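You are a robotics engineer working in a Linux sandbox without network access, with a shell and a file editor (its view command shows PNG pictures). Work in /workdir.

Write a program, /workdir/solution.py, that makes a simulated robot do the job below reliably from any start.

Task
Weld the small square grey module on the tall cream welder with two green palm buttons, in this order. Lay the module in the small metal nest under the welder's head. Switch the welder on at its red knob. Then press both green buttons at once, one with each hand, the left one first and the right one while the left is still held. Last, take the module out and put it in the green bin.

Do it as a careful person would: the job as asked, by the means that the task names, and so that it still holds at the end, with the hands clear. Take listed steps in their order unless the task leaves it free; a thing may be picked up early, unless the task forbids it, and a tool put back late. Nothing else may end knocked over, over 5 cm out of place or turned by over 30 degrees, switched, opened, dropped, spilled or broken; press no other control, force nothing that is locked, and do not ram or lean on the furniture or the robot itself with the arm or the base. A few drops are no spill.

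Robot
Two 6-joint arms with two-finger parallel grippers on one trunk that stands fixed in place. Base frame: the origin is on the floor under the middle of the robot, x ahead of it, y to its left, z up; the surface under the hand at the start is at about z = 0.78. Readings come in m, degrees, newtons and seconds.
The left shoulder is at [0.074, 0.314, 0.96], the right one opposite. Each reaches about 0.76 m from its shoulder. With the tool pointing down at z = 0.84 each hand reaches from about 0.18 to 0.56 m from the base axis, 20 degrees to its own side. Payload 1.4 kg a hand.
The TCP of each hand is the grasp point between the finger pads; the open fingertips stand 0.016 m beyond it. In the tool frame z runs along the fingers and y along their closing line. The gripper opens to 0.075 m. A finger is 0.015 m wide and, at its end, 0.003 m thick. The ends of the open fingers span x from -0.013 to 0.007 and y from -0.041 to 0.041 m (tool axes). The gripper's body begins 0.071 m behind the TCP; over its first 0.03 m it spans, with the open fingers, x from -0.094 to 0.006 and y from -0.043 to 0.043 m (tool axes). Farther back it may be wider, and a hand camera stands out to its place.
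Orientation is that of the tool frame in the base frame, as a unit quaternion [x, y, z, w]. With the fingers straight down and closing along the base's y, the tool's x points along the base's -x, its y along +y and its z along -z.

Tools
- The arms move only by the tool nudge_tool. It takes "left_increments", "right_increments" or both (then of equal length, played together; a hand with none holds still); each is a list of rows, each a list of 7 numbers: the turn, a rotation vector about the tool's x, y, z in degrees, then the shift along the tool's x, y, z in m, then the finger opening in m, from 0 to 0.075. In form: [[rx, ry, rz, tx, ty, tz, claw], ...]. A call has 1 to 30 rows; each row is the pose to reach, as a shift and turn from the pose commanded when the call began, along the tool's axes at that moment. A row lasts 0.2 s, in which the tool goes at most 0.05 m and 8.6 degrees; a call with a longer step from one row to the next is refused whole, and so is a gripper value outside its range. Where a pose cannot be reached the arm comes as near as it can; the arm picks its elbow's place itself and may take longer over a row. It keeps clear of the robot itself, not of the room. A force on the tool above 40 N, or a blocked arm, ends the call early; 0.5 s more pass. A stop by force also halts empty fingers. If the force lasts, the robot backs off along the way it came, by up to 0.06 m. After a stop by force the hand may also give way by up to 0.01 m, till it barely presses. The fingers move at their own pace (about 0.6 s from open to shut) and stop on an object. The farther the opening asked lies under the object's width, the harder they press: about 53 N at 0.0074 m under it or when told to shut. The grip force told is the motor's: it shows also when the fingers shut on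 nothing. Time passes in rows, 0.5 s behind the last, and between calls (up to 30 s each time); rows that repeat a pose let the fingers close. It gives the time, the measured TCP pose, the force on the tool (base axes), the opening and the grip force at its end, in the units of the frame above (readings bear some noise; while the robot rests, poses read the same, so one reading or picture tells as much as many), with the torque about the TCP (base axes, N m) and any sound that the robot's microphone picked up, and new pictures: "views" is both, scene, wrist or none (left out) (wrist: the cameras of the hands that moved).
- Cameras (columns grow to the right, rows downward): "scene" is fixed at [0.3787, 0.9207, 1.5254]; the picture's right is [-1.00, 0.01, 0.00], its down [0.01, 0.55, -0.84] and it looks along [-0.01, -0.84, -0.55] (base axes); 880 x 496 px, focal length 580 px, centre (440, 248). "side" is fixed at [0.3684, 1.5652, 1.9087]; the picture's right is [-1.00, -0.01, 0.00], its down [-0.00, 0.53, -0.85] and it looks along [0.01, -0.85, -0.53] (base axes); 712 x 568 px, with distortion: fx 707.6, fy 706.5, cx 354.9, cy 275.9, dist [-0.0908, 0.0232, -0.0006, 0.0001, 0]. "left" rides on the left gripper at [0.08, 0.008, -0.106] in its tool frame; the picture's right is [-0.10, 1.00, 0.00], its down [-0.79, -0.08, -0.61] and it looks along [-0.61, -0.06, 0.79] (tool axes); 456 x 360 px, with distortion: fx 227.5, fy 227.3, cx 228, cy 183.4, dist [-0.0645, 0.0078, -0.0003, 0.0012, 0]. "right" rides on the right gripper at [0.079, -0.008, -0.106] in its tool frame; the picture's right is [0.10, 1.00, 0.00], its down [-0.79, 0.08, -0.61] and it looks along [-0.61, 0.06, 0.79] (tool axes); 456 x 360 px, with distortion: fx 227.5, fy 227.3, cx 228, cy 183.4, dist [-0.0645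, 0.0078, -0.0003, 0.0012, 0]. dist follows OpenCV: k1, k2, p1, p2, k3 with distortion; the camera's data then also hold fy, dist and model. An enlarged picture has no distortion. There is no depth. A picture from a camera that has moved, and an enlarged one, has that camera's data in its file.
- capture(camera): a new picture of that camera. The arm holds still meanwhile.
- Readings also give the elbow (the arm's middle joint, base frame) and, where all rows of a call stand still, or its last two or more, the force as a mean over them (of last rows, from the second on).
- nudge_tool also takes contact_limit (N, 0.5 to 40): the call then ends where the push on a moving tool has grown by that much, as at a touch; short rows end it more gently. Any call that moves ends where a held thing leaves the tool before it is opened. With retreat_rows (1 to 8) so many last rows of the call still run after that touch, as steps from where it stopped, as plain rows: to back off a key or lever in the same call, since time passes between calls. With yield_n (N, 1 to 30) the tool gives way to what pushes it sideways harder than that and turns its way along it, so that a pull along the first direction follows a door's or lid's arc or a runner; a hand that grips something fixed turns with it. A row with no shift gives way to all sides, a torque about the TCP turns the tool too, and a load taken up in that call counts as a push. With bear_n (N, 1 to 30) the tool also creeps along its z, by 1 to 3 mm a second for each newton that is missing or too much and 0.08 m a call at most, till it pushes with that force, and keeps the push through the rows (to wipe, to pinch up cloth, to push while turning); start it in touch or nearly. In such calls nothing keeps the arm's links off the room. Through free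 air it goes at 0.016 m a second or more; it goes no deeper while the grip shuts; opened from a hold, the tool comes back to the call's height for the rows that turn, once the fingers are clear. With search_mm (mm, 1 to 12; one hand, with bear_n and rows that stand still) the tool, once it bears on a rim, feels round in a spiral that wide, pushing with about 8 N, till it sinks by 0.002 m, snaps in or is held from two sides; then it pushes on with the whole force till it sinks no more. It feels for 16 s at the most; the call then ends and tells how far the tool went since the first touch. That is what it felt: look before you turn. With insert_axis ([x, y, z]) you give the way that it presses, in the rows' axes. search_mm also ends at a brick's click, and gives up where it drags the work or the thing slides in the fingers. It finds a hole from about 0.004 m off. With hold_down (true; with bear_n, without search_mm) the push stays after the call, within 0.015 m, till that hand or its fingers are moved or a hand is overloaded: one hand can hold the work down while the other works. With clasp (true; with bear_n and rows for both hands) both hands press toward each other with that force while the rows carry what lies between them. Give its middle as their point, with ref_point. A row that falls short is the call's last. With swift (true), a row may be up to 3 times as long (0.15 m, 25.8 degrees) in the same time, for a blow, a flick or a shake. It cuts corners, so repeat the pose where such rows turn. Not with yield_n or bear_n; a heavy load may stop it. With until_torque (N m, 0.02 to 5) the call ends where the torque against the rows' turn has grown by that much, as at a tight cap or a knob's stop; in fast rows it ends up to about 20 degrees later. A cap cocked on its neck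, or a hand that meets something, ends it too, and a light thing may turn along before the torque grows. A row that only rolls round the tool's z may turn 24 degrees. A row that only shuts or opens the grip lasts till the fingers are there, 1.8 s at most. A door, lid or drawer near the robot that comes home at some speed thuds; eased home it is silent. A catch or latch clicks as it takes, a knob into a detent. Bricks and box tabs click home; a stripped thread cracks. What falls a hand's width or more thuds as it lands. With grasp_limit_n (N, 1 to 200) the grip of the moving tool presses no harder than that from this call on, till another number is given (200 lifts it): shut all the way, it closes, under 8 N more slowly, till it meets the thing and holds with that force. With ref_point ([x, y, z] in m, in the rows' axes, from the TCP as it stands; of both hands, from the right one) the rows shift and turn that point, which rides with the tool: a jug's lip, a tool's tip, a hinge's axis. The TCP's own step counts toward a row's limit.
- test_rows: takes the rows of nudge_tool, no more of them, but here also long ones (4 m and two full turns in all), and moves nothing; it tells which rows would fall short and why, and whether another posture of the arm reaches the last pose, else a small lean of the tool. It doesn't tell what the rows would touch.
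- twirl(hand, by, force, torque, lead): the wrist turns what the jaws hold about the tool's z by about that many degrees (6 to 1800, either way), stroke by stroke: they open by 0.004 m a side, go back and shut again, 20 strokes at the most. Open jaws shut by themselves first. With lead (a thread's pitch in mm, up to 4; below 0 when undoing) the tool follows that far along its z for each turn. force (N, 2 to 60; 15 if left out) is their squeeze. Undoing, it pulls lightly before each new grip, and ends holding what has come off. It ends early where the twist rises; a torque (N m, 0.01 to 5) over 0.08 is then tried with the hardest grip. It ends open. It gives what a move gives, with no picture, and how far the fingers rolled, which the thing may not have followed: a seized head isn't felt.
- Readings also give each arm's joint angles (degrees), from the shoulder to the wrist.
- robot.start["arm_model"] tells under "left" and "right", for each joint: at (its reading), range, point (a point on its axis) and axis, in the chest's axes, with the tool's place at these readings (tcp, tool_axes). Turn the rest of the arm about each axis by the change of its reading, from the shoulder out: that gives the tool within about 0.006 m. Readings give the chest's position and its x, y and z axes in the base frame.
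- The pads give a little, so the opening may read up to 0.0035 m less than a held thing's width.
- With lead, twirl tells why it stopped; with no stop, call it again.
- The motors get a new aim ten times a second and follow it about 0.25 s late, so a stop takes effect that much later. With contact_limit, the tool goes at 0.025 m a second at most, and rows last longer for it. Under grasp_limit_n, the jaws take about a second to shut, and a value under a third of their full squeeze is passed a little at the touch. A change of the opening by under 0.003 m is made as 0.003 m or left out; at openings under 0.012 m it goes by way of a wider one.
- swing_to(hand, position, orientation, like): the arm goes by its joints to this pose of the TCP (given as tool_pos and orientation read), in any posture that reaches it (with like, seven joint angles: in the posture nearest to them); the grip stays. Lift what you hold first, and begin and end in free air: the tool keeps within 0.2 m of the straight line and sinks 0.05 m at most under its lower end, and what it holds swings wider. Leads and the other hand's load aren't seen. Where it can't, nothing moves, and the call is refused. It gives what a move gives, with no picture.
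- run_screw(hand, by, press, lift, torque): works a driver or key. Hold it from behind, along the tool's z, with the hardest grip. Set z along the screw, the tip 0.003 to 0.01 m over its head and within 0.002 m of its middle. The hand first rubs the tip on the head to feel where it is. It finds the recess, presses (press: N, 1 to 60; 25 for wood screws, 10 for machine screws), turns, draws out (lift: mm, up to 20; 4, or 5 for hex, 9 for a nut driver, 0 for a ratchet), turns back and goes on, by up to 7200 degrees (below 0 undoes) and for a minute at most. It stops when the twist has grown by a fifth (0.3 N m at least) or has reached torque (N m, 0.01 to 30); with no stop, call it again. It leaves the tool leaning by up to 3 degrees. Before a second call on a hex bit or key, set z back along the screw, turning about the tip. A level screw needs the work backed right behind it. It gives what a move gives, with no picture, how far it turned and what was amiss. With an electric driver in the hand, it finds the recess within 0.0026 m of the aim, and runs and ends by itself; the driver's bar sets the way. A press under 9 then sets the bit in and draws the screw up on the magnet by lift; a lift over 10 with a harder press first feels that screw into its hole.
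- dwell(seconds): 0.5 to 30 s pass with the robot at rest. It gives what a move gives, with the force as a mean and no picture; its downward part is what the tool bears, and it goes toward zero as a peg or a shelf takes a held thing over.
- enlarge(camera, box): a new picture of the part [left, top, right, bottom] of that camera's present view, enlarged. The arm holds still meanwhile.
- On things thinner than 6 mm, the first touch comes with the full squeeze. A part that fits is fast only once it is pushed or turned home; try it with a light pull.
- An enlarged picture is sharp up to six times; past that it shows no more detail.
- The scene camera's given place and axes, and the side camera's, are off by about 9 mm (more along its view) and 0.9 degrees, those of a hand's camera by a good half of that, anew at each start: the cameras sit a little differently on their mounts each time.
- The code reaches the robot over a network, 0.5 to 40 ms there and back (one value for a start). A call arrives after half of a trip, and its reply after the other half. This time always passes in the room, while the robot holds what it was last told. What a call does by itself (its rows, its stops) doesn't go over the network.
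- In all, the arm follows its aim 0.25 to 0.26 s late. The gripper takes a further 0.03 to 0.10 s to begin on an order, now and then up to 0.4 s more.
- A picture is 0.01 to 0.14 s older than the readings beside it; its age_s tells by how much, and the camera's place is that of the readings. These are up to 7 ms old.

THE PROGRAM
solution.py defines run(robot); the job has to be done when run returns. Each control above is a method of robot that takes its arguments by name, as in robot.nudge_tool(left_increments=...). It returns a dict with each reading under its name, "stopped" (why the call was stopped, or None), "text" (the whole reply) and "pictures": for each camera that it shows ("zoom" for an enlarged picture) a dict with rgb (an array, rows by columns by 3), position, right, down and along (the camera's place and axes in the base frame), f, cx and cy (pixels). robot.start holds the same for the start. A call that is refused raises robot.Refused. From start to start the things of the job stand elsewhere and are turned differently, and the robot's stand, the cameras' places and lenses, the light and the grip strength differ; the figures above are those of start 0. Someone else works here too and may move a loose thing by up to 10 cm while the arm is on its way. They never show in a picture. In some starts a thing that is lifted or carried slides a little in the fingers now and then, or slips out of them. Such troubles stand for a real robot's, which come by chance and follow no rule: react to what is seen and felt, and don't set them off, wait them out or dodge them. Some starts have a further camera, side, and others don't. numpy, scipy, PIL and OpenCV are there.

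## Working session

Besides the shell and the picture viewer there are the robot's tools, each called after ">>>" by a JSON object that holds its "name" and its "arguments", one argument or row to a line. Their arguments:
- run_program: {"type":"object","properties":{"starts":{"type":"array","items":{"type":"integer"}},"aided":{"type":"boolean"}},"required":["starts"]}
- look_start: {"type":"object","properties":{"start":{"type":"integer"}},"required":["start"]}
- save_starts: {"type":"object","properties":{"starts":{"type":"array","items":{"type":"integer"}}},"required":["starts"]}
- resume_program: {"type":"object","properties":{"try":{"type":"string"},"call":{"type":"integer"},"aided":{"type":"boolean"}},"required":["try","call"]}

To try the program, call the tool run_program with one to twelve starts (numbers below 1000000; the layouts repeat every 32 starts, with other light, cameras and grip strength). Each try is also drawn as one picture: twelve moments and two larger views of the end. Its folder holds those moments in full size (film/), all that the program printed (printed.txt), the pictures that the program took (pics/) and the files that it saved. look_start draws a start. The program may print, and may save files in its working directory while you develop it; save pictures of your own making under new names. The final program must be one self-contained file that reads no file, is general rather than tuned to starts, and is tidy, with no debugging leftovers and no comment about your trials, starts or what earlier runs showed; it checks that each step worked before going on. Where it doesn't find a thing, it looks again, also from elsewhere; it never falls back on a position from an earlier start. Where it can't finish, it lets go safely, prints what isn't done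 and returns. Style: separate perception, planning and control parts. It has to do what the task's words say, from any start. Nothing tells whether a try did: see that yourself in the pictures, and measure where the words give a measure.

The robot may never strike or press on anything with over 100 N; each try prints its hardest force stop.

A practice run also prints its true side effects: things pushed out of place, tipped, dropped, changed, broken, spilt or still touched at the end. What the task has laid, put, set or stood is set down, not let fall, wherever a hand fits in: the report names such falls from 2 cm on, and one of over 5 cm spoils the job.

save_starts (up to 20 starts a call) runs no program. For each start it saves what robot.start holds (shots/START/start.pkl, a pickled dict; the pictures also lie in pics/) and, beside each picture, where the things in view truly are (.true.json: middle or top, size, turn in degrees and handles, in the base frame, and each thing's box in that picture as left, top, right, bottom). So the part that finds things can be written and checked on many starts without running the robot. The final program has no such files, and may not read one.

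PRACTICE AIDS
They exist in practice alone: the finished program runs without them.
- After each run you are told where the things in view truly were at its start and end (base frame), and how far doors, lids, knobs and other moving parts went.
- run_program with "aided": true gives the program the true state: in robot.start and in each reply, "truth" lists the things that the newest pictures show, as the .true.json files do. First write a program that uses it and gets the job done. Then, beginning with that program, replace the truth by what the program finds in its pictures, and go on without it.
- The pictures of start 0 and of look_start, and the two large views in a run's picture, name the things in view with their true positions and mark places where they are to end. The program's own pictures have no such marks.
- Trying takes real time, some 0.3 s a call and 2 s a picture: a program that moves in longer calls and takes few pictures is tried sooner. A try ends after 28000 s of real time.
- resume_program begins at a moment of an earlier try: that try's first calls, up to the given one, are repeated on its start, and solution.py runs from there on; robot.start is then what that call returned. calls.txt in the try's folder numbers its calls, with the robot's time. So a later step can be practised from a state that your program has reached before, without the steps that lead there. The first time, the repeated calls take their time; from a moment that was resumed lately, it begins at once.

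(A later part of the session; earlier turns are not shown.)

```bash
cd /workdir && cat src/e_kin.py src/f_plan.py
```

```text
# ---------------------------------------------------------------- planning: what the arms can reach

LIMIT_MARGIN = np.radians(4)
ELBOW, STRAIGHT_ELBOW, LEAST_ELBOW = 2, np.radians(15), np.radians(28)


class Kinematics:
    """An arm's joints, from the robot's own model of them. The methods take stacks of poses or of angles."""

    def __init__(self, model, chest):
        self.used = [index for index, axis in enumerate(model["axis"]) if np.any(axis)]
        self.rest = np.radians(model["at"])[self.used]
        self.low, self.high = np.radians(model["range"])[self.used].T
        self.low[ELBOW] = STRAIGHT_ELBOW
        self.points = apply(chest, np.array(model["point"])[self.used])
        axes = np.array(model["axis"])[self.used] @ chest[:3, :3].T
        self.axes = axes / np.linalg.norm(axes, axis=1, keepdims=True)
        self.tool = chest @ frame(model["tcp"], Rotation.from_matrix(np.transpose(model["tool_axes"])).as_matrix())

    def forward(self, joints):
        """The tool's positions, rotations and Jacobians, and the places of the joints."""
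        turn, shift, axes, origins = np.tile(np.eye(3), (len(joints), 1, 1)), np.zeros((len(joints), 3)), [], []
        for point, axis, angle in zip(self.points, self.axes, (joints - self.rest).T):
            axes.append(turn @ axis)
            origins.append(turn @ point + shift)
            turn = turn @ Rotation.from_rotvec(np.outer(angle, axis)).as_matrix()
            shift = origins[-1] - turn @ point
        position = turn @ self.tool[:3, 3] + shift
        columns = [np.c_[np.cross(axis, position - origin), axis] for axis, origin in zip(axes, origins)]
        return position, turn @ self.tool[:3, :3], np.stack(columns, -1), np.stack(origins, 1)

    def solve(self, poses):
        """The joint angles that come nearest to the poses, and by how much they miss."""
        poses = np.asarray(poses)
        joints = np.tile(self.rest, (len(poses), 1))
        scale = np.repeat([1.0, 0.2], 3)
        for _ in range(30):
            position, rotation, jacobian, _ = self.forward(joints)
            miss = np.c_[poses[:, :3, 3] - position, rotvec(poses[:, :3, :3] @ rotation.transpose(0, 2, 1))] * scale
            if np.abs(miss).max() < 1e-5:
                break
            slope = jacobian.transpose(0, 2, 1) * scale
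            step = np.linalg.solve(slope @ slope.transpose(0, 2, 1) + 5e-5 * np.eye(6), slope @ miss[..., None])[..., 0]
            step /= np.maximum(1, np.abs(step).max(axis=1, keepdims=True) / 0.35)
            joints = np.clip(joints + step, self.low, self.high)
        return joints, np.linalg.norm(miss, axis=1)

    def posture(self, poses):
        """The angle that the tightest joint has to spare (-1 out of reach), and balls that cover wrist and forearm."""
        joints, miss = self.solve(poses)
        spare = np.minimum(joints - self.low, self.high - joints).min(axis=1) - LIMIT_MARGIN
        slack = np.where(miss < 0.001, np.minimum(spare, joints[:, ELBOW] - LEAST_ELBOW), -1.0)
        elbow, *wrist = self.forward(joints)[3][:, ELBOW:].transpose(1, 0, 2)
        return slack, np.stack([*wrist, *(wrist[0] + part * (elbow - wrist[0]) for part in (0.25, 0.5, 0.75))], 1)


class Calibration:
    """How a hand's true pose differs from its reading: a shift in the base frame and a turn in the tool's.

    The difference changes with the posture, so it is blended from the nearest places where it was seen.
    """

    def __init__(self):
        self.samples = []

    @staticmethod
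    def _distance(first, second):
        return np.linalg.norm(first[:3, 3] - second[:3, 3]) + 0.1 * np.linalg.norm(first[:3, :3] - second[:3, :3])

    def add(self, read, true):
        self.samples = [sample for sample in self.samples if self._distance(sample[0], true) > 0.06]
        self.samples.append((true, np.r_[true[:3, 3] - read[:3, 3], rotvec(read[:3, :3].T @ true[:3, :3])]))

    def _error(self, pose):
        if not self.samples:
            return np.zeros(6)
        weights = [(self._distance(place, pose) + 0.02) ** -4 for place, _ in self.samples]
        return np.average([error for _, error in self.samples], axis=0, weights=weights)

    def doubt(self, pose):
        """The standard deviations of the true pose, in metres and radians."""
        if not self.samples:
            return np.repeat([0.02, np.radians(4)], 3)
        far = min(1.0, min(self._distance(place, pose) for place, _ in self.samples) / 0.25)
        return np.repeat([0.002 + 0.002 * far, np.radians(0.5 + 0.7 * far)], 3)

    def true(self, read):
        pose = read
        for _ in range(3):
            error = self._error(pose)
            pose = frame(read[:3, 3] + error[:3], read[:3, :3] @ rot(error[3:]))
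        return pose

    def read(self, true):
        error = self._error(true)
        return frame(true[:3, 3] - error[:3], true[:3, :3] @ rot(-error[3:]))


# ---------------------------------------------------------------- planning: room, routes and grips

ARM_RADIUS = 0.05
AMPLE_ROOM, LEAST_ROOM = 0.02, 0.003
AMPLE_SLACK = np.radians(12)
RELEASE_OPENING = 0.064
TIP_GAP, NEST_TIP_GAP = 0.005, 0.0075
NEST_TILT, NEST_SETBACKS = 66.5, (0.017, 0.022, 0.027)
FREE_TILTS = (25.0, 31.0, 36.0, 40.0, 44.0, 49.0, 52.0)
STAGE_X = -0.133
REGRASP_COST = 0.3
KNOB_OPENING, KNOB_HOVER = 0.04, 0.06
BUTTON_HOVER = 0.03


def skin(solids, spacing=0.01):
    """Points that cover the surfaces of convex solids."""
    points = []
    for corners in solids:
        for triangle in corners[ConvexHull(corners).simplices]:
            count = int(np.ptp(triangle, axis=0).max() / (0.6 * spacing)) + 1
            mixes = [(a, b, count - a - b) for a in range(count + 1) for b in range(count + 1 - a)]
            points.append(np.array(mixes) @ triangle / count)
    points = np.vstack(points)
    return np.vstack([*solids, points[np.unique(np.rint(points / spacing), axis=0, return_index=True)[1]]])


@functools.cache
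def hand_skin(width):
    return skin([*gripper_solids(width), *camera_solids()])


def box_distance(points, pose, boxes, resting):
    """How far points are from boxes at pose. Resting points may come down onto a box as near as they like."""
    local = apply(inverse(pose), points).astype(np.float32)
    nearest = np.full(points.shape[:-1], np.inf, np.float32)
    for low, high in np.sort(np.float32(boxes), axis=2).transpose(0, 2, 1):
        gaps = np.maximum(np.maximum(low - local, local - high), 0)
        squares = np.einsum("...i,...i->...", gaps, gaps)
        nearest = np.minimum(nearest, np.where(resting & (local[..., 2] > high[2] - 0.001), np.inf, squares))
    return np.sqrt(nearest)


class Scene:
    """What is known about the workplace."""

    def __init__(self, hands, welder):
        self.hands, self.welder = hands, welder
        self.module = self.bin = self.edge = None
        self.knob = 0.0
        self.fallen = self.ever_fallen = self.face_down = False
        self.clutter = np.zeros(grid(*TABLE_PATCH, 0, CELL).shape[:2], bool)

    def local(self, pose):
        return inverse(self.welder) @ pose

    def nearer_hand(self, place):
        """The hand on this place's side of the welder; the left one looks after what is in front of it."""
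        return self.hands["left" if apply(inverse(self.welder), place)[1] > -0.12 else "right"]

    def note_table(self, edge, seen, odd):
        if self.edge is None:
            self.edge = edge
        cells = grid(*TABLE_PATCH, 0, CELL)
        self.clutter = np.where(seen, odd, self.clutter) & (cells[..., 0] > self.table_box()[0][0] + 0.02)
        if self.bin is not None:
            self.clutter &= np.any(np.abs(apply(inverse(self.local(self.bin)), cells)[..., :2]) > BIN_HALF, axis=-1)

    def table_box(self):
        front = TABLE_PATCH[0][0] if self.edge is None else self.edge
        return (front, 1.0), (-2.0, 2.0), (-0.2, -NEST_HEIGHT)

    def clutter_distance(self, points):
        """Clutter is only judged by colour, so it is shunned but never rules a move out."""
        local = apply(inverse(self.welder), points)
        cells = (local[..., :2] - [TABLE_PATCH[0][0], TABLE_PATCH[1][0]]) / CELL
        flat = cv2.distanceTransform((~self.clutter).astype(np.uint8), cv2.DIST_L2, 3) * CELL
        beside = map_coordinates(flat, np.moveaxis(cells, -1, 0), order=0, mode="nearest")
        return np.maximum(np.hypot(beside, np.maximum(local[..., 2] + NEST_HEIGHT - CLUTTER_TOP, 0)), LEAST_ROOM)

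    def room(self, hand, poses, width, grip=None, working=False):
        """For each pose of a hand its distance from all else, and the slack of its joints.

        grip is that of a carried module. A working hand may have its fingertips at a surface or round the module.
        """
        poses = np.asarray(poses)
        slack, balls = hand.arm.posture([hand.calibration.read(pose) for pose in poses])
        distance, reached = np.zeros(len(poses)), slack > -1
        shape = hand_skin(round(width, 3))
        if grip is not None:
            shape = np.vstack([shape, apply(inverse(grip), skin([module_solid()]))])
        points = np.concatenate([shape @ poses[:, :3, :3].transpose(0, 2, 1) + poses[:, None, :3, 3], balls], 1)[reached]
        resting = np.r_[shape[:, 2] > -0.025, np.zeros(balls.shape[1], bool)] & working
        radii = np.r_[np.zeros(len(shape)), np.full(balls.shape[1], ARM_RADIUS)]
        things = [(self.welder, [*welder_boxes(), self.table_box()]), (self.bin, bin_boxes())]
        things += [(other.pose, HAND_BOXES) for other in self.hands.values() if other is not hand and not working]
        if not working and grip is None:
            things.append((self.module, [((-MODULE_HALF, MODULE_HALF),) * 2 + ((0, MODULE_TOP),)]))
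        gaps = [box_distance(points, pose, boxes, resting) for pose, boxes in things if pose is not None]
        distance[reached] = (np.minimum(np.min(gaps, axis=0), self.clutter_distance(points)) - radii).min(axis=1)
        return distance, slack

    def cost(self, hand, ways, width, grip=None, working=True):
        """Rates ways, each a few poses that a hand passes: 0 with room and reach to spare, inf if impossible."""
        distance, slack = (values.reshape(len(ways), -1).min(axis=1)
                           for values in self.room(hand, np.concatenate(ways), width, grip, working))
        cost = 4 * np.maximum(1 - distance / AMPLE_ROOM, 0) ** 2 + np.maximum(1 - slack / AMPLE_SLACK, 0) ** 2
        return np.where((distance >= LEAST_ROOM) & (slack >= 0), cost, np.inf)

    def route(self, hand, goal):
        """Corners of a free way to goal, as low and as direct as there is room for."""
        ends = [self.local(hand.pose), self.local(goal)]
        width = hand.opening if hand.grip is None else 2 * MODULE_HALF
        enough = min(AMPLE_ROOM, *self.room(hand, [hand.pose, goal], width, hand.grip)[0]) - 0.002
        fronts = (np.inf, STAGE_X - 0.01) if hand.grip is not None else (np.inf, -0.16, -0.26)
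        routes = [[goal]]
        for rise, front in itertools.product((0, 0.02, 0.05, 0.09, 0.15), fronts):
            height = max(end[2, 3] for end in ends) + rise
            over = [frame([min(end[0, 3], front), end[1, 3], height], end[:3, :3]) for end in ends]
            routes.append([self.welder @ over[0], self.welder @ over[1], goal])
        best = (0.0, None)
        for corners in routes:
            distance, slack = self.room(hand, in_steps([hand.pose, *corners], 0.015, 6.0), width, hand.grip)
            if slack.min() > -1 and distance.min() >= enough:
                return corners
            if slack.min() > -1 and distance.min() > best[0]:
                best = (distance.min(), corners)
        return best[1]

    def heading(self, hand, place):
        """The yaw in which a hand's arm points at a place."""
        way = place - hand.arm.points[0]
        return np.degrees(np.arctan2(way[1], way[0]))

    def solids(self):
        """The welder and the bin as convex solids in the base frame."""
        things = [(self.welder, welder_boxes()), (self.bin, bin_boxes())]
        return [apply(pose, box(*sides)) for pose, boxes in things if pose is not None for sides in boxes]

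    def viewpoints(self, hand, place, distance):
        """Different poses from which a hand's camera has a place in the clear ahead of the fingertips, best first."""
        yaw = 0.5 * self.heading(hand, place)
        choices = list(itertools.product((1.0, 1.4, 2.0), (5, 18, 30, 42), (0, -20, 20, -40, 40)))
        poses = [tool_frame(place, yaw + turn, tilt) @ frame((0, 0, -distance * far)) for far, tilt, turn in choices]
        costs = np.abs(np.subtract(choices, (1, 28, 0))) @ [0.6, 0.01, 0.005]
        costs += self.cost(hand, [[pose] for pose in poses], hand.opening, working=False)
        marks = place + box((-MODULE_HALF, 0, MODULE_HALF), (-MODULE_HALF, MODULE_HALF), (0.005, MODULE_TOP))
        planes = [planes_of(solid) for solid in self.solids()]
        costs += [3 * hidden_by((pose @ hand.mount)[:3, 3], marks, planes).mean() for pose in poses]
        chosen = []
        for index in np.argsort(costs):
            if np.isfinite(costs[index]) and all(gap_between(poses[index], other)[0] > 0.07 for other in chosen):
                chosen.append(poses[index])
        return chosen

    def approach(self, spot, grip):
        """The poses by which a hand comes down to the module at spot, the last one being the grip."""
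        pose = spot @ grip
        if self.on_welder(spot):
            lifted = shifted(pose, [0, 0, 0.016])
            return [shifted(lifted, -0.085 * spot[:3, 0]), lifted, pose]
        height = BIN_TOP + 0.018 if self.in_bin(spot) else 0.036
        return [shifted(pose, [0, 0, height * part]) for part in (1, 0)]

    def laid(self, pose):
        """The module's pose if it lies flat on whatever is under this pose."""
        x, y = self.local(pose)[:2, 3]
        tops = [zs[1] for xs, ys, zs in (BASE_BOX, NEST_BOX) if xs[0] < x < xs[1] and ys[0] < y < ys[1]]
        flat = upright(apply(self.welder, [x, y, max(tops, default=-NEST_HEIGHT)]), yaw_of(pose))
        return shifted(flat, [0, 0, BIN_FLOOR_Z * self.in_bin(flat)])

    def on_welder(self, spot):
        return self.local(spot)[2, 3] + NEST_HEIGHT > BASE_HEIGHT / 2

    def in_bin(self, spot):
        if self.bin is None:
            return False
        inside = (inverse(self.bin) @ spot)[:3, 3]
        return bool(np.all(np.abs(inside[:2]) < BIN_FLOOR) and inside[2] < BIN_TOP / 2)

    def in_nest(self, spot, tolerance):
        local = self.local(spot)
        return bool(np.all(np.abs(local[:3, 3]) < (tolerance, tolerance, 0.01)) and abs(wrap(yaw_of(local), 90)) < 6)


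def grip_at(tilt, setback, gap):
    """The tool's pose in the module's frame, with the fingertips just clear of what the module lies on."""
    lean = np.radians(tilt)
    return tool_frame([-setback, 0, 0.016 * np.cos(lean) + 0.006 * np.sin(lean) + gap], 0, tilt)


NEST_GRIPS = [grip_at(NEST_TILT, setback, NEST_TIP_GAP) for setback in NEST_SETBACKS]
FREE_GRIPS = [grip_at(tilt, 0.008 * np.sin(np.radians(tilt)), TIP_GAP) for tilt in FREE_TILTS]


def quarter_turns(spot):
    """The module's frame as seen from each side that faces the robot more or less."""
    turns = [spot @ upright((0, 0, 0), 90 * quarter) for quarter in range(4)]
    return [turn for turn in turns if abs(yaw_of(turn)) < 80]


def bin_spots(scene):
    """Places for the module on the bin's floor."""
    places = itertools.product(np.arange(-0.045, 0.046, 0.009), (0, -0.012, 0.012, -0.024, 0.024), (BIN_FLOOR_Z,))
    yaws = wrap(yaw_of(scene.bin) + np.arange(0, 180, 15), 180)
    return [upright(apply(scene.bin, place), yaw) for place in places for yaw in yaws if abs(yaw) < 50]


def stage_spots(scene):
    """Places on the table in front of the welder where the module can be set down to change grip or hand."""
    return [scene.welder @ upright((STAGE_X, y, -NEST_HEIGHT), yaw)
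            for y in np.arange(-0.24, 0.25, 0.04) for yaw in (0, -15, 15)]


@dataclass
class Transfer:
    """One pick and place of the module; source and target are its frames as the hand sees them."""
    hand: object
    grip: np.ndarray
    source: np.ndarray
    target: np.ndarray
    cost: float


def taking_costs(scene, hand, grip, spots):
    return scene.cost(hand, [scene.approach(spot, grip) for spot in spots], WIDE_OPEN)


def putting_costs(scene, hand, grip, spots):
    return scene.cost(hand, [scene.approach(spot, grip) for spot in spots], RELEASE_OPENING, grip)


def carrying_costs(spot, others):
    return np.array([REGRASP_COST + 2 * gap_between(spot, other)[0] for other in others])


def best_transfer(scene, hand, grip, targets, costs):
    """The cheapest transfer with this hand and grip, given what it costs to end at each of the targets."""
    sources = quarter_turns(scene.module)
    taking = taking_costs(scene, hand, grip, sources)
    costs = costs + carrying_costs(scene.module, targets) + grip_cost(grip)
    return Transfer(hand, grip, sources[np.argmin(taking)], targets[np.argmin(costs)], taking.min() + costs.min())


def tilt_of(pose):
    return np.degrees(np.arccos(-pose[2, 2]))


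def grip_cost(grip):
    """Upright grips are preferred, as they keep the camera off the table, and those near the module's middle."""
    return 0.7 * (1 + grip[2, 2]) + 200 * max(-grip[0, 3] - NEST_SETBACKS[0], 0)


def plan_transfer(scene, targets, grips):
    """The next transfer that takes the module to one of the targets, straight or by way of the table."""
    stages, transfers = stage_spots(scene), []
    onward = np.full(len(stages), np.inf)
    for hand, grip in itertools.product(scene.hands.values(), grips):
        putting = putting_costs(scene, hand, grip, targets)
        if np.isfinite(putting.min()):
            transfers.append(best_transfer(scene, hand, grip, targets, putting))
            rest = 1.5 * carrying_costs(targets[np.argmin(putting)], stages) + putting.min() + grip_cost(grip)
            onward = np.minimum(onward, taking_costs(scene, hand, grip, stages) + rest)
    for hand, grip in itertools.product(scene.hands.values(), NEST_GRIPS if scene.on_welder(scene.module) else FREE_GRIPS):
        transfers.append(best_transfer(scene, hand, grip, stages, putting_costs(scene, hand, grip, stages) + onward))
    best = min(transfers, key=lambda transfer: transfer.cost)
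    return best if np.isfinite(best.cost) else None


def plan_parking(scene, hand):
    """The spots on the table where a hand can set down the module that it holds, best first."""
    spots = stage_spots(scene)
    costs = putting_costs(scene, hand, hand.grip, spots) + 3 * carrying_costs(hand.pose, spots)
    return [spots[index] for index in np.argsort(costs) if np.isfinite(costs[index])]


def plan_turn(scene):
    """The hand that reaches the knob best, and its pose with the fingers round the knob's bar."""
    start, end = (scene.welder @ tool_frame(KNOB, 0, 90, roll) for roll in (0, KNOB_ON))
    poses = [pose @ frame((0, 0, -back)) for pose in (start, end) for back in (0, KNOB_HOVER)]
    return max(scene.hands.values(), key=lambda hand: scene.room(hand, poses, KNOB_OPENING)[1].min()), start


def plan_press(scene, hand):
    """The pose in which a hand's shut fingertips touch the top of its button, or None."""
    top = apply(scene.welder, BUTTONS[hand.side])
    choices = list(itertools.product(range(20, 81, 6), (0, -12, 12, -24, 24)))
    poses = [tool_frame(top, scene.heading(hand, top) + turn, tilt) @ frame(-FINGERTIP) for tilt, turn in choices]
    costs = scene.cost(hand, [[shifted(pose, [0, 0, BUTTON_HOVER]), pose] for pose in poses], 0.0)
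    costs += np.abs(choices) @ [0.006, 0.002]
    return poses[np.argmin(costs)] if np.isfinite(costs.min()) else None
```

```bash
cd /workdir && cat src/g_hand.py src/h_look.py
```

```text
# ---------------------------------------------------------------- control: one hand

JOINT_LAG = np.radians([0.2, 0.56, 0.4, 0.32, 0.25, 0.25])
JOINT_AT_GOAL = np.radians(0.1)
ROW_METRES, ROW_DEGREES, MOST_ROWS = 0.045, 8.0, 30
LOAD_SAG, PUSH_STEP, FEEL_STAGE = 0.004, 0.012, 0.028
HELD_WIDTHS = (0.046, 0.055)
FAST, SLOW, CREEP = (0.03, 6.0), (0.01, 3.0), (0.003, 1.0)


class Trouble(Exception):
    """A step that didn't work out; the text says how."""


class Hand:
    """One arm with its gripper and camera. All poses given and returned are true ones, not readings."""

    def __init__(self, robot, side):
        self.robot, self.side = robot, side
        self.outward = 1 if side == "left" else -1
        start = robot.start
        chest = frame(start["chest position"], np.transpose(start["chest axes"]))
        self.arm = Kinematics(start["arm_model"][side], chest)
        self.calibration = Calibration()
        self.note(start)
        self.aim, self.opening = self.read, WIDE_OPEN
        self.mount = inverse(self.read) @ View(start["pictures"][side]).pose
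        self.grip = None

    def note(self, reply):
        self.read = frame(reply[f"{self.side}_tool_pos"],
                          Rotation.from_quat(reply[f"{self.side}_orientation"]).as_matrix())
        self.width = reply[f"{self.side}_grip_width"]
        self.heard = " ".join(line for line in reply.get("text", "").splitlines() if line.startswith("heard:"))

    @property
    def pose(self):
        return self.calibration.true(self.read)

    def holds(self):
        return HELD_WIDTHS[0] < self.width < HELD_WIDTHS[1]

    def wait(self, seconds):
        """Let time pass; tells what was heard."""
        self.note(self.robot.dwell(seconds=seconds))
        return self.heard

    def look(self, points=None):
        """A picture from the hand's camera, with the given points enlarged if there are any."""
        self.wait(0.5)
        views, camera = [View(self.robot.capture(camera=self.side)["pictures"][self.side])], self.pose @ self.mount
        if points is not None:
            pixels = views[0].project(apply(inverse(camera), points))
            corners = np.clip([pixels.min(axis=0) - 10, pixels.max(axis=0) + 10], 0, views[0].size - 1).astype(int)
            if np.all(corners[1] - corners[0] > 20):
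                reply = self.robot.enlarge(camera=self.side, box=corners.ravel().tolist())
                views.append(View(reply["pictures"]["zoom"]))
        sight = Sight(views, camera, blockers_of(gripper_solids(self.width), inverse(self.mount), 0.0015))
        return sight if self.grip is None else sight.without([module_solid()], self.pose @ inverse(self.grip), 0.005)

    def led(self, reads, leads):
        """The commands that run ahead of these readings by these joint angles."""
        ahead = (self.arm.forward(self.arm.solve(reads)[0])[2] @ np.array(leads)[..., None])[..., 0]
        return [frame(read[:3, 3] + step[:3], rot(step[3:]) @ read[:3, :3]) for read, step in zip(reads, ahead)]

    def aims_for(self, poses):
        """Commands that lead each joint by as much as its friction holds it back, and where each last turned round."""
        reads = [self.calibration.read(pose) for pose in poses]
        aim, passed, *path = self.arm.solve([self.aim, self.read, *reads])[0]
        leads, turned = [np.clip(aim - passed, -3 * JOINT_LAG, 3 * JOINT_LAG)], passed
        for angles in path:
            moves = np.abs(angles - passed) > JOINT_AT_GOAL
            leads.append(np.where(moves, np.sign(angles - passed) * JOINT_LAG, leads[-1]))
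            turned = np.where(leads[-1] * leads[-2] < 0, passed, turned)
            passed = np.where(moves, angles, passed)
        return self.led(reads, leads[1:]), leads[-1], turned

    def anchor(self, lead, turned):
        """Commands count from the last one, so after a free move take that to lie nearer to where friction puts it."""
        (aim, now), miss = self.arm.solve([self.aim, self.read])
        if miss.max() < 0.001:
            dragged = np.sign(lead) * (now - turned) > JOINT_AT_GOAL
            likely = np.where(dragged, lead, np.clip(aim - now, -JOINT_LAG, JOINT_LAG))
            self.aim = self.led([self.read], [(likely + aim - now) / 2])[0]

    def rows(self, aims):
        steps = [untwist(inverse(self.aim) @ aim) for aim in aims]
        return [[*np.degrees(step[3:]).tolist(), *step[:3].tolist(), self.opening] for step in steps]

    def follow(self, reply, aims):
        """Keep track of the command; after a stop it lies on the rows' line, as far along as the tool got."""
        self.note(reply)
        if reply["stopped"]:
            line = [self.aim, *in_steps([self.aim, *aims], 0.001, 1.0)]
            self.aim = min(line, key=lambda aim: np.dot(gap_between(aim, self.read), (1, 0.0005)))
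        else:
            self.aim = aims[-1]

    def play(self, aims, **options):
        """Send the aims; returns why the robot stopped early, or None."""
        aims = in_steps([self.aim, *aims], ROW_METRES, ROW_DEGREES)
        for first in range(0, len(aims), MOST_ROWS):
            batch = aims[first:first + MOST_ROWS]
            reply = self.robot.nudge_tool(**{f"{self.side}_increments": self.rows(batch)}, **options)
            self.follow(reply, batch)
            if self.grip is not None and self.opening == 0 and not self.holds():
                raise Trouble("the module slipped out of the fingers")
            if reply["stopped"]:
                return reply["stopped"]
        return None

    def move(self, corners, pace=FAST):
        """Go through free air along straight lines, easing into the end."""
        path = [self.pose, *in_steps([self.pose, *corners], *pace)]
        aims, lead, turned = self.aims_for(path[1:-1] + in_steps(path[-2:], *SLOW))
        if self.play(aims) or gap_between(self.pose, corners[-1])[0] > (0.03 if pace == FAST else 0.016):
            raise Trouble(f"the {self.side} hand was held up on its way")
        self.anchor(lead, turned)

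    def reach(self, corners, metres=0.002):
        """Move slowly, then correct the command till the readings say that the hand is at the last corner."""
        self.move(corners, SLOW)
        for _ in range(4):
            if np.any(np.greater(gap_between(self.pose, corners[-1]), (metres, 1.2))):
                self.correct(corners[-1])
        if gap_between(self.pose, corners[-1])[0] > metres + 0.006:
            raise Trouble(f"the {self.side} hand was held up on its way")

    def correct(self, pose):
        """Move the command by what the hand misses, and take up most of the play of joints that have to turn round."""
        read = self.calibration.read(pose)
        aim, now, goal = self.arm.solve([self.aim, self.read, read])[0]
        way = np.sign(goal - now) * (np.abs(goal - now) > JOINT_AT_GOAL)
        kick = way * np.clip(0.5 * JOINT_LAG - way * (aim - now), 0, 1.5 * JOINT_LAG)
        self.play(in_steps([self.aim, *self.led([read @ inverse(self.read) @ self.aim], [kick])], 0.005, 1.5))

    def feel(self, pose):
        """Creep towards pose, in stages so short that the soft arm can't push hard; tells how far short it stays."""
        way = pose[:3, 3] - self.pose[:3, 3]
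        way /= np.linalg.norm(way)
        for stage in in_steps([self.pose, pose], FEEL_STAGE, 10):
            stopped = self.play(self.aims_for(in_steps([self.pose, stage], *CREEP))[0])
            if stopped or (stage[:3, 3] - self.pose[:3, 3]) @ way > 0.008:
                break
        return (pose[:3, 3] - self.pose[:3, 3]) @ way

    def relax(self):
        """Stop pushing on what the hand touches."""
        aim, now = self.arm.solve([self.aim, self.read])[0]
        self.play(self.led([self.read], [np.clip(aim - now, -0.3 * JOINT_LAG, 0.3 * JOINT_LAG)]))

    def roll(self, degrees):
        """Turn the wrist about the fingers' axis, and on by as much as the readings say that it fell short."""
        start, left = self.read, degrees
        for _ in range(3):
            self.play(in_steps([self.aim, self.aim @ upright((0, 0, 0), left)], ROW_METRES, 5.0))
            left = degrees - yaw_of(inverse(start) @ self.read)
            if abs(left) < 3:
                return

    def push_down(self, pose):
        """Push a step harder on what lies at pose, keeping over it."""
        aside = pose[:2, 3] - self.pose[:2, 3]
        return self.play(in_steps([self.aim, shifted(self.aim, [*0.5 * aside, -PUSH_STEP])], *CREEP))

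    def set_opening(self, opening, **options):
        self.opening = float(opening)
        self.play([self.aim] * 3, **options)

    def carry(self, grip):
        """Note that the module is now held with this grip, or with None that it isn't; its weight lowers the arm."""
        sag = LOAD_SAG * ((grip is not None) - (self.grip is not None))
        self.aim, self.grip = shifted(self.aim, [0, 0, -sag]), grip


# ---------------------------------------------------------------- control: going to look

GOOD_FIT, SURE_FIT = 0.5, 0.64
NEAR, FAR = 0.11, 0.22
LOOKOUTS = ((-0.07, 0.2), (-0.17, 0.03), (-0.07, 0.42), (-0.02, -0.36), (-0.13, -0.15))


def go(scene, hand, goal):
    """Take a hand to goal by a free way."""
    corners = scene.route(hand, goal)
    if corners is None:
        raise Trouble(f"the {hand.side} hand has no free way")
    hand.move(corners)


def rest(scene, hands):
    """Draw hands back from the work."""
    for hand in hands:
        goal = tool_frame([0.3, 0.4 * hand.outward, TABLE_Z + 0.22], 0, 15)
        if gap_between(hand.pose, goal)[0] > 0.04:
            go(scene, hand, goal)


def make_room(scene, hand):
    rest(scene, [other for other in scene.hands.values() if other is not hand])


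def visit(scene, hand, poses):
    """Go in turn to each of the poses that the hand has a free way to."""
    for pose in poses:
        make_room(scene, hand)
        corners = scene.route(hand, pose)
        if corners is not None:
            hand.move(corners)
            yield pose


def calibrate_camera(scene, hand):
    """Find how the camera sits on the hand from where it sees the fingers against the table."""
    places = ((0.3, 0), (0.36, 25), (0.22, -10))
    poses = [scene.welder @ tool_frame([-0.22, hand.outward * y, 0.13], hand.outward * yaw, 10) for y, yaw in places]
    for _ in visit(scene, hand, poses):
        sight = hand.look(apply(hand.pose, box((-0.03, 0.015), (-0.06, 0.06), (0.0, 0.016))))
        fit = fit_near(finger_parts(hand.width), Sight(sight.views, sight.camera), hand.pose,
                       np.repeat([0.006, 0.008], 3), pivot=hand.mount, search=5)
        if fit.support > GOOD_FIT:
            hand.mount = inverse(fit.pose) @ sight.camera
            return
    print(f"The {hand.side} fingers weren't made out; going by the camera's given place.")


def fit_welder(scene, hand, sight, search):
    if scene.module is not None and hand.grip is None:
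        sight = sight.without([module_solid()], scene.module, 0.006)
    parts = welder_parts(scene.knob, from_low=scene.local(sight.camera)[2, 3] < 0.08)
    fit = fit_near(parts, sight, scene.welder, hand.calibration.doubt(hand.pose), scene.local(hand.pose), search)
    return fit if fit.support > GOOD_FIT and fit.count >= 30 else None


def register(scene, hand, sight, search=2.5):
    """Correct a hand's calibration, and the sight, by where the welder shows; tells whether it did show."""
    fit = fit_welder(scene, hand, sight, search)
    if fit is not None:
        hand.calibration.add(hand.read, scene.welder @ inverse(fit.pose) @ hand.pose)
        sight.camera = hand.pose @ hand.mount
    return fit is not None


def face_welder(scene, hand):
    """Bring a hand before the welder and tie its readings to it; the first hand also settles where the welder is."""
    places = ((-0.2, 0.1, 0.2, -20, 38), (-0.23, 0.0, 0.17, 0, 42), (-0.24, 0.2, 0.22, -35, 35))
    poses = [scene.welder @ tool_frame([x, hand.outward * y, z], hand.outward * yaw, tilt)
             for x, y, z, yaw, tilt in places]
    for _ in visit(scene, hand, poses):
        sight = hand.look()
        fit = fit_welder(scene, hand, sight, 12)
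        if fit is None:
            continue
        if not any(other.calibration.samples for other in scene.hands.values()):
            turn = yaw_of(fit.pose) if abs(yaw_of(fit.pose)) > 10 else 0.0
            scene.welder = upright([*fit.pose[:2, 3], TABLE_Z + NEST_HEIGHT], turn)
        hand.calibration.add(hand.read, scene.welder @ inverse(fit.pose) @ hand.pose)
        register(scene, hand, hand.look(apply(scene.welder, box((-0.07, 0.04), (-0.135, 0.135), (-0.01, 0.01)))))
        return True
    return False


def find_welder(robot, hands):
    """The scene round the welder, with both hands tied to it."""
    for hand in hands.values():
        hand.move([shifted(hand.pose, [-0.03, 0, 0.08])])
    pictures = robot.start["pictures"]
    fixed = [name for name in pictures if name not in hands]
    for attempt in range(3):
        sights = [Sight([View(pictures[name])], View(pictures[name]).pose) for name in fixed]
        sights += [hand.look() for hand in hands.values() if attempt]
        doubts = [1.5] * len(fixed) + [6.0] * len(hands)
        for welder in spot_welder(sights, doubts)[max(0, attempt - 1):][:1]:
            scene = Scene(hands, welder)
            for hand in hands.values():
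                hand.calibration = Calibration()
            for hand in hands.values():
                calibrate_camera(scene, hand)
                if not face_welder(scene, hand):
                    break
            else:
                return scene
            rest(scene, hands.values())
        pictures = {name: robot.capture(camera=name)["pictures"][name] for name in fixed}
    raise Trouble("the welder wasn't found")


def fit_module(scene, sight, guess, turns, search=0.0):
    """The module's pose near guess, trying it turned by each of turns; None if it doesn't show there."""
    guesses = [guess @ upright((0, 0, 0), turn) for turn in turns]
    parts, sight = module_parts(not scene.on_welder(guess)), sight.without(scene.solids(), np.eye(4), -0.002)
    for face_down in (False, True) if scene.ever_fallen else (False,):
        fit = fit_lying(parts[:2] if face_down else parts, sight, guesses, search)
        level = gap_between(fit.pose, scene.laid(fit.pose))[0] < 0.012
        if fit.support > SURE_FIT and fit.count >= 45 and level and shows_label(sight, fit.pose) != face_down:
            scene.face_down = face_down
            return fit.pose
    return None


def survey(scene, hand):
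    """Look at the table from where the hand is, and note what shows of its edge, bin, module and clutter.

    Returns the places where the bin may be, if it is still unknown and didn't show well enough.
    """
    sight = hand.look()
    register(scene, hand, sight)
    table = sight.without([box(*sides) for sides in welder_boxes()], scene.welder, 0.004)
    glimpses = spot_bin(table, scene.welder) if scene.bin is None else []
    for place in glimpses:
        if scene.bin is None:
            scene.bin = fit_bin(table, upright(place, 0), np.arange(0, 180, 7.5), 0.12)
    for height in (0, BASE_HEIGHT, NEST_HEIGHT):
        for place in spot_module(sight, scene.welder, height, scene.ever_fallen):
            guess = scene.laid(upright(place, 0))
            if scene.module is None and abs(guess[2, 3] - place[2]) < 0.006:
                found = fit_module(scene, sight, guess, range(0, 180, 30))
                scene.module = None if found is None else scene.laid(found)
    if scene.bin is not None:
        table = table.without([slab(*BIN_HALF, 0.01, (0, BIN_TOP))], scene.bin, 0.012)
    if scene.module is not None:
        table = table.without([module_solid()], scene.module, 0.012)
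    scene.note_table(*map_table(table, scene.welder))
    return glimpses if scene.bin is None else []


def survey_at(scene, place, attempt):
    """Survey a place with the nearer hand, from another side at each attempt."""
    hand = scene.nearer_hand(place)
    for _ in visit(scene, hand, scene.viewpoints(hand, place, FAR)[attempt:attempt + 1]):
        return survey(scene, hand)
    return []


def search(scene, first=()):
    """Look round till the module, the bin and the table's edge are known, beginning at the places first."""
    places = [*first, *(apply(scene.welder, [x, y, -NEST_HEIGHT]) for x, y in LOOKOUTS)]
    for attempt, place in itertools.product(range(3), places):
        for glimpse in survey_at(scene, place, attempt)[:1]:
            survey_at(scene, glimpse, attempt)
        missing = [name for name in ("module", "bin", "edge") if getattr(scene, name) is None]
        if not missing:
            return
    raise Trouble(f"the {' and the '.join(missing)} couldn't be found")


def measure_module(scene, hand):
    """Note exactly where the module lies, as seen from where the hand is; tells whether it showed."""
    sight = hand.look(apply(scene.module, box((-0.045, 0.045), (-0.045, 0.045), (0, MODULE_TOP))))
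    tied = register(scene, hand, sight)
    found = fit_module(scene, sight, scene.module, (0, 90), search=3)
    if found is None:
        return False
    scene.module = scene.laid(found)
    if not (tied and scene.on_welder(found)):
        hand.calibration.add(hand.read, shifted(hand.pose, scene.module[:3, 3] - found[:3, 3]))
    return True


def inspect_module(scene, hand):
    """Check from close by that the module is where it should be, and search for it if it isn't."""
    for _ in range(2):
        for _ in visit(scene, hand, scene.viewpoints(hand, scene.module[:3, 3], NEAR)[:2]):
            if measure_module(scene, hand):
                return
        last, scene.module = scene.module, None
        search(scene, [last[:3, 3]])
        hand = scene.nearer_hand(scene.module[:3, 3])
```

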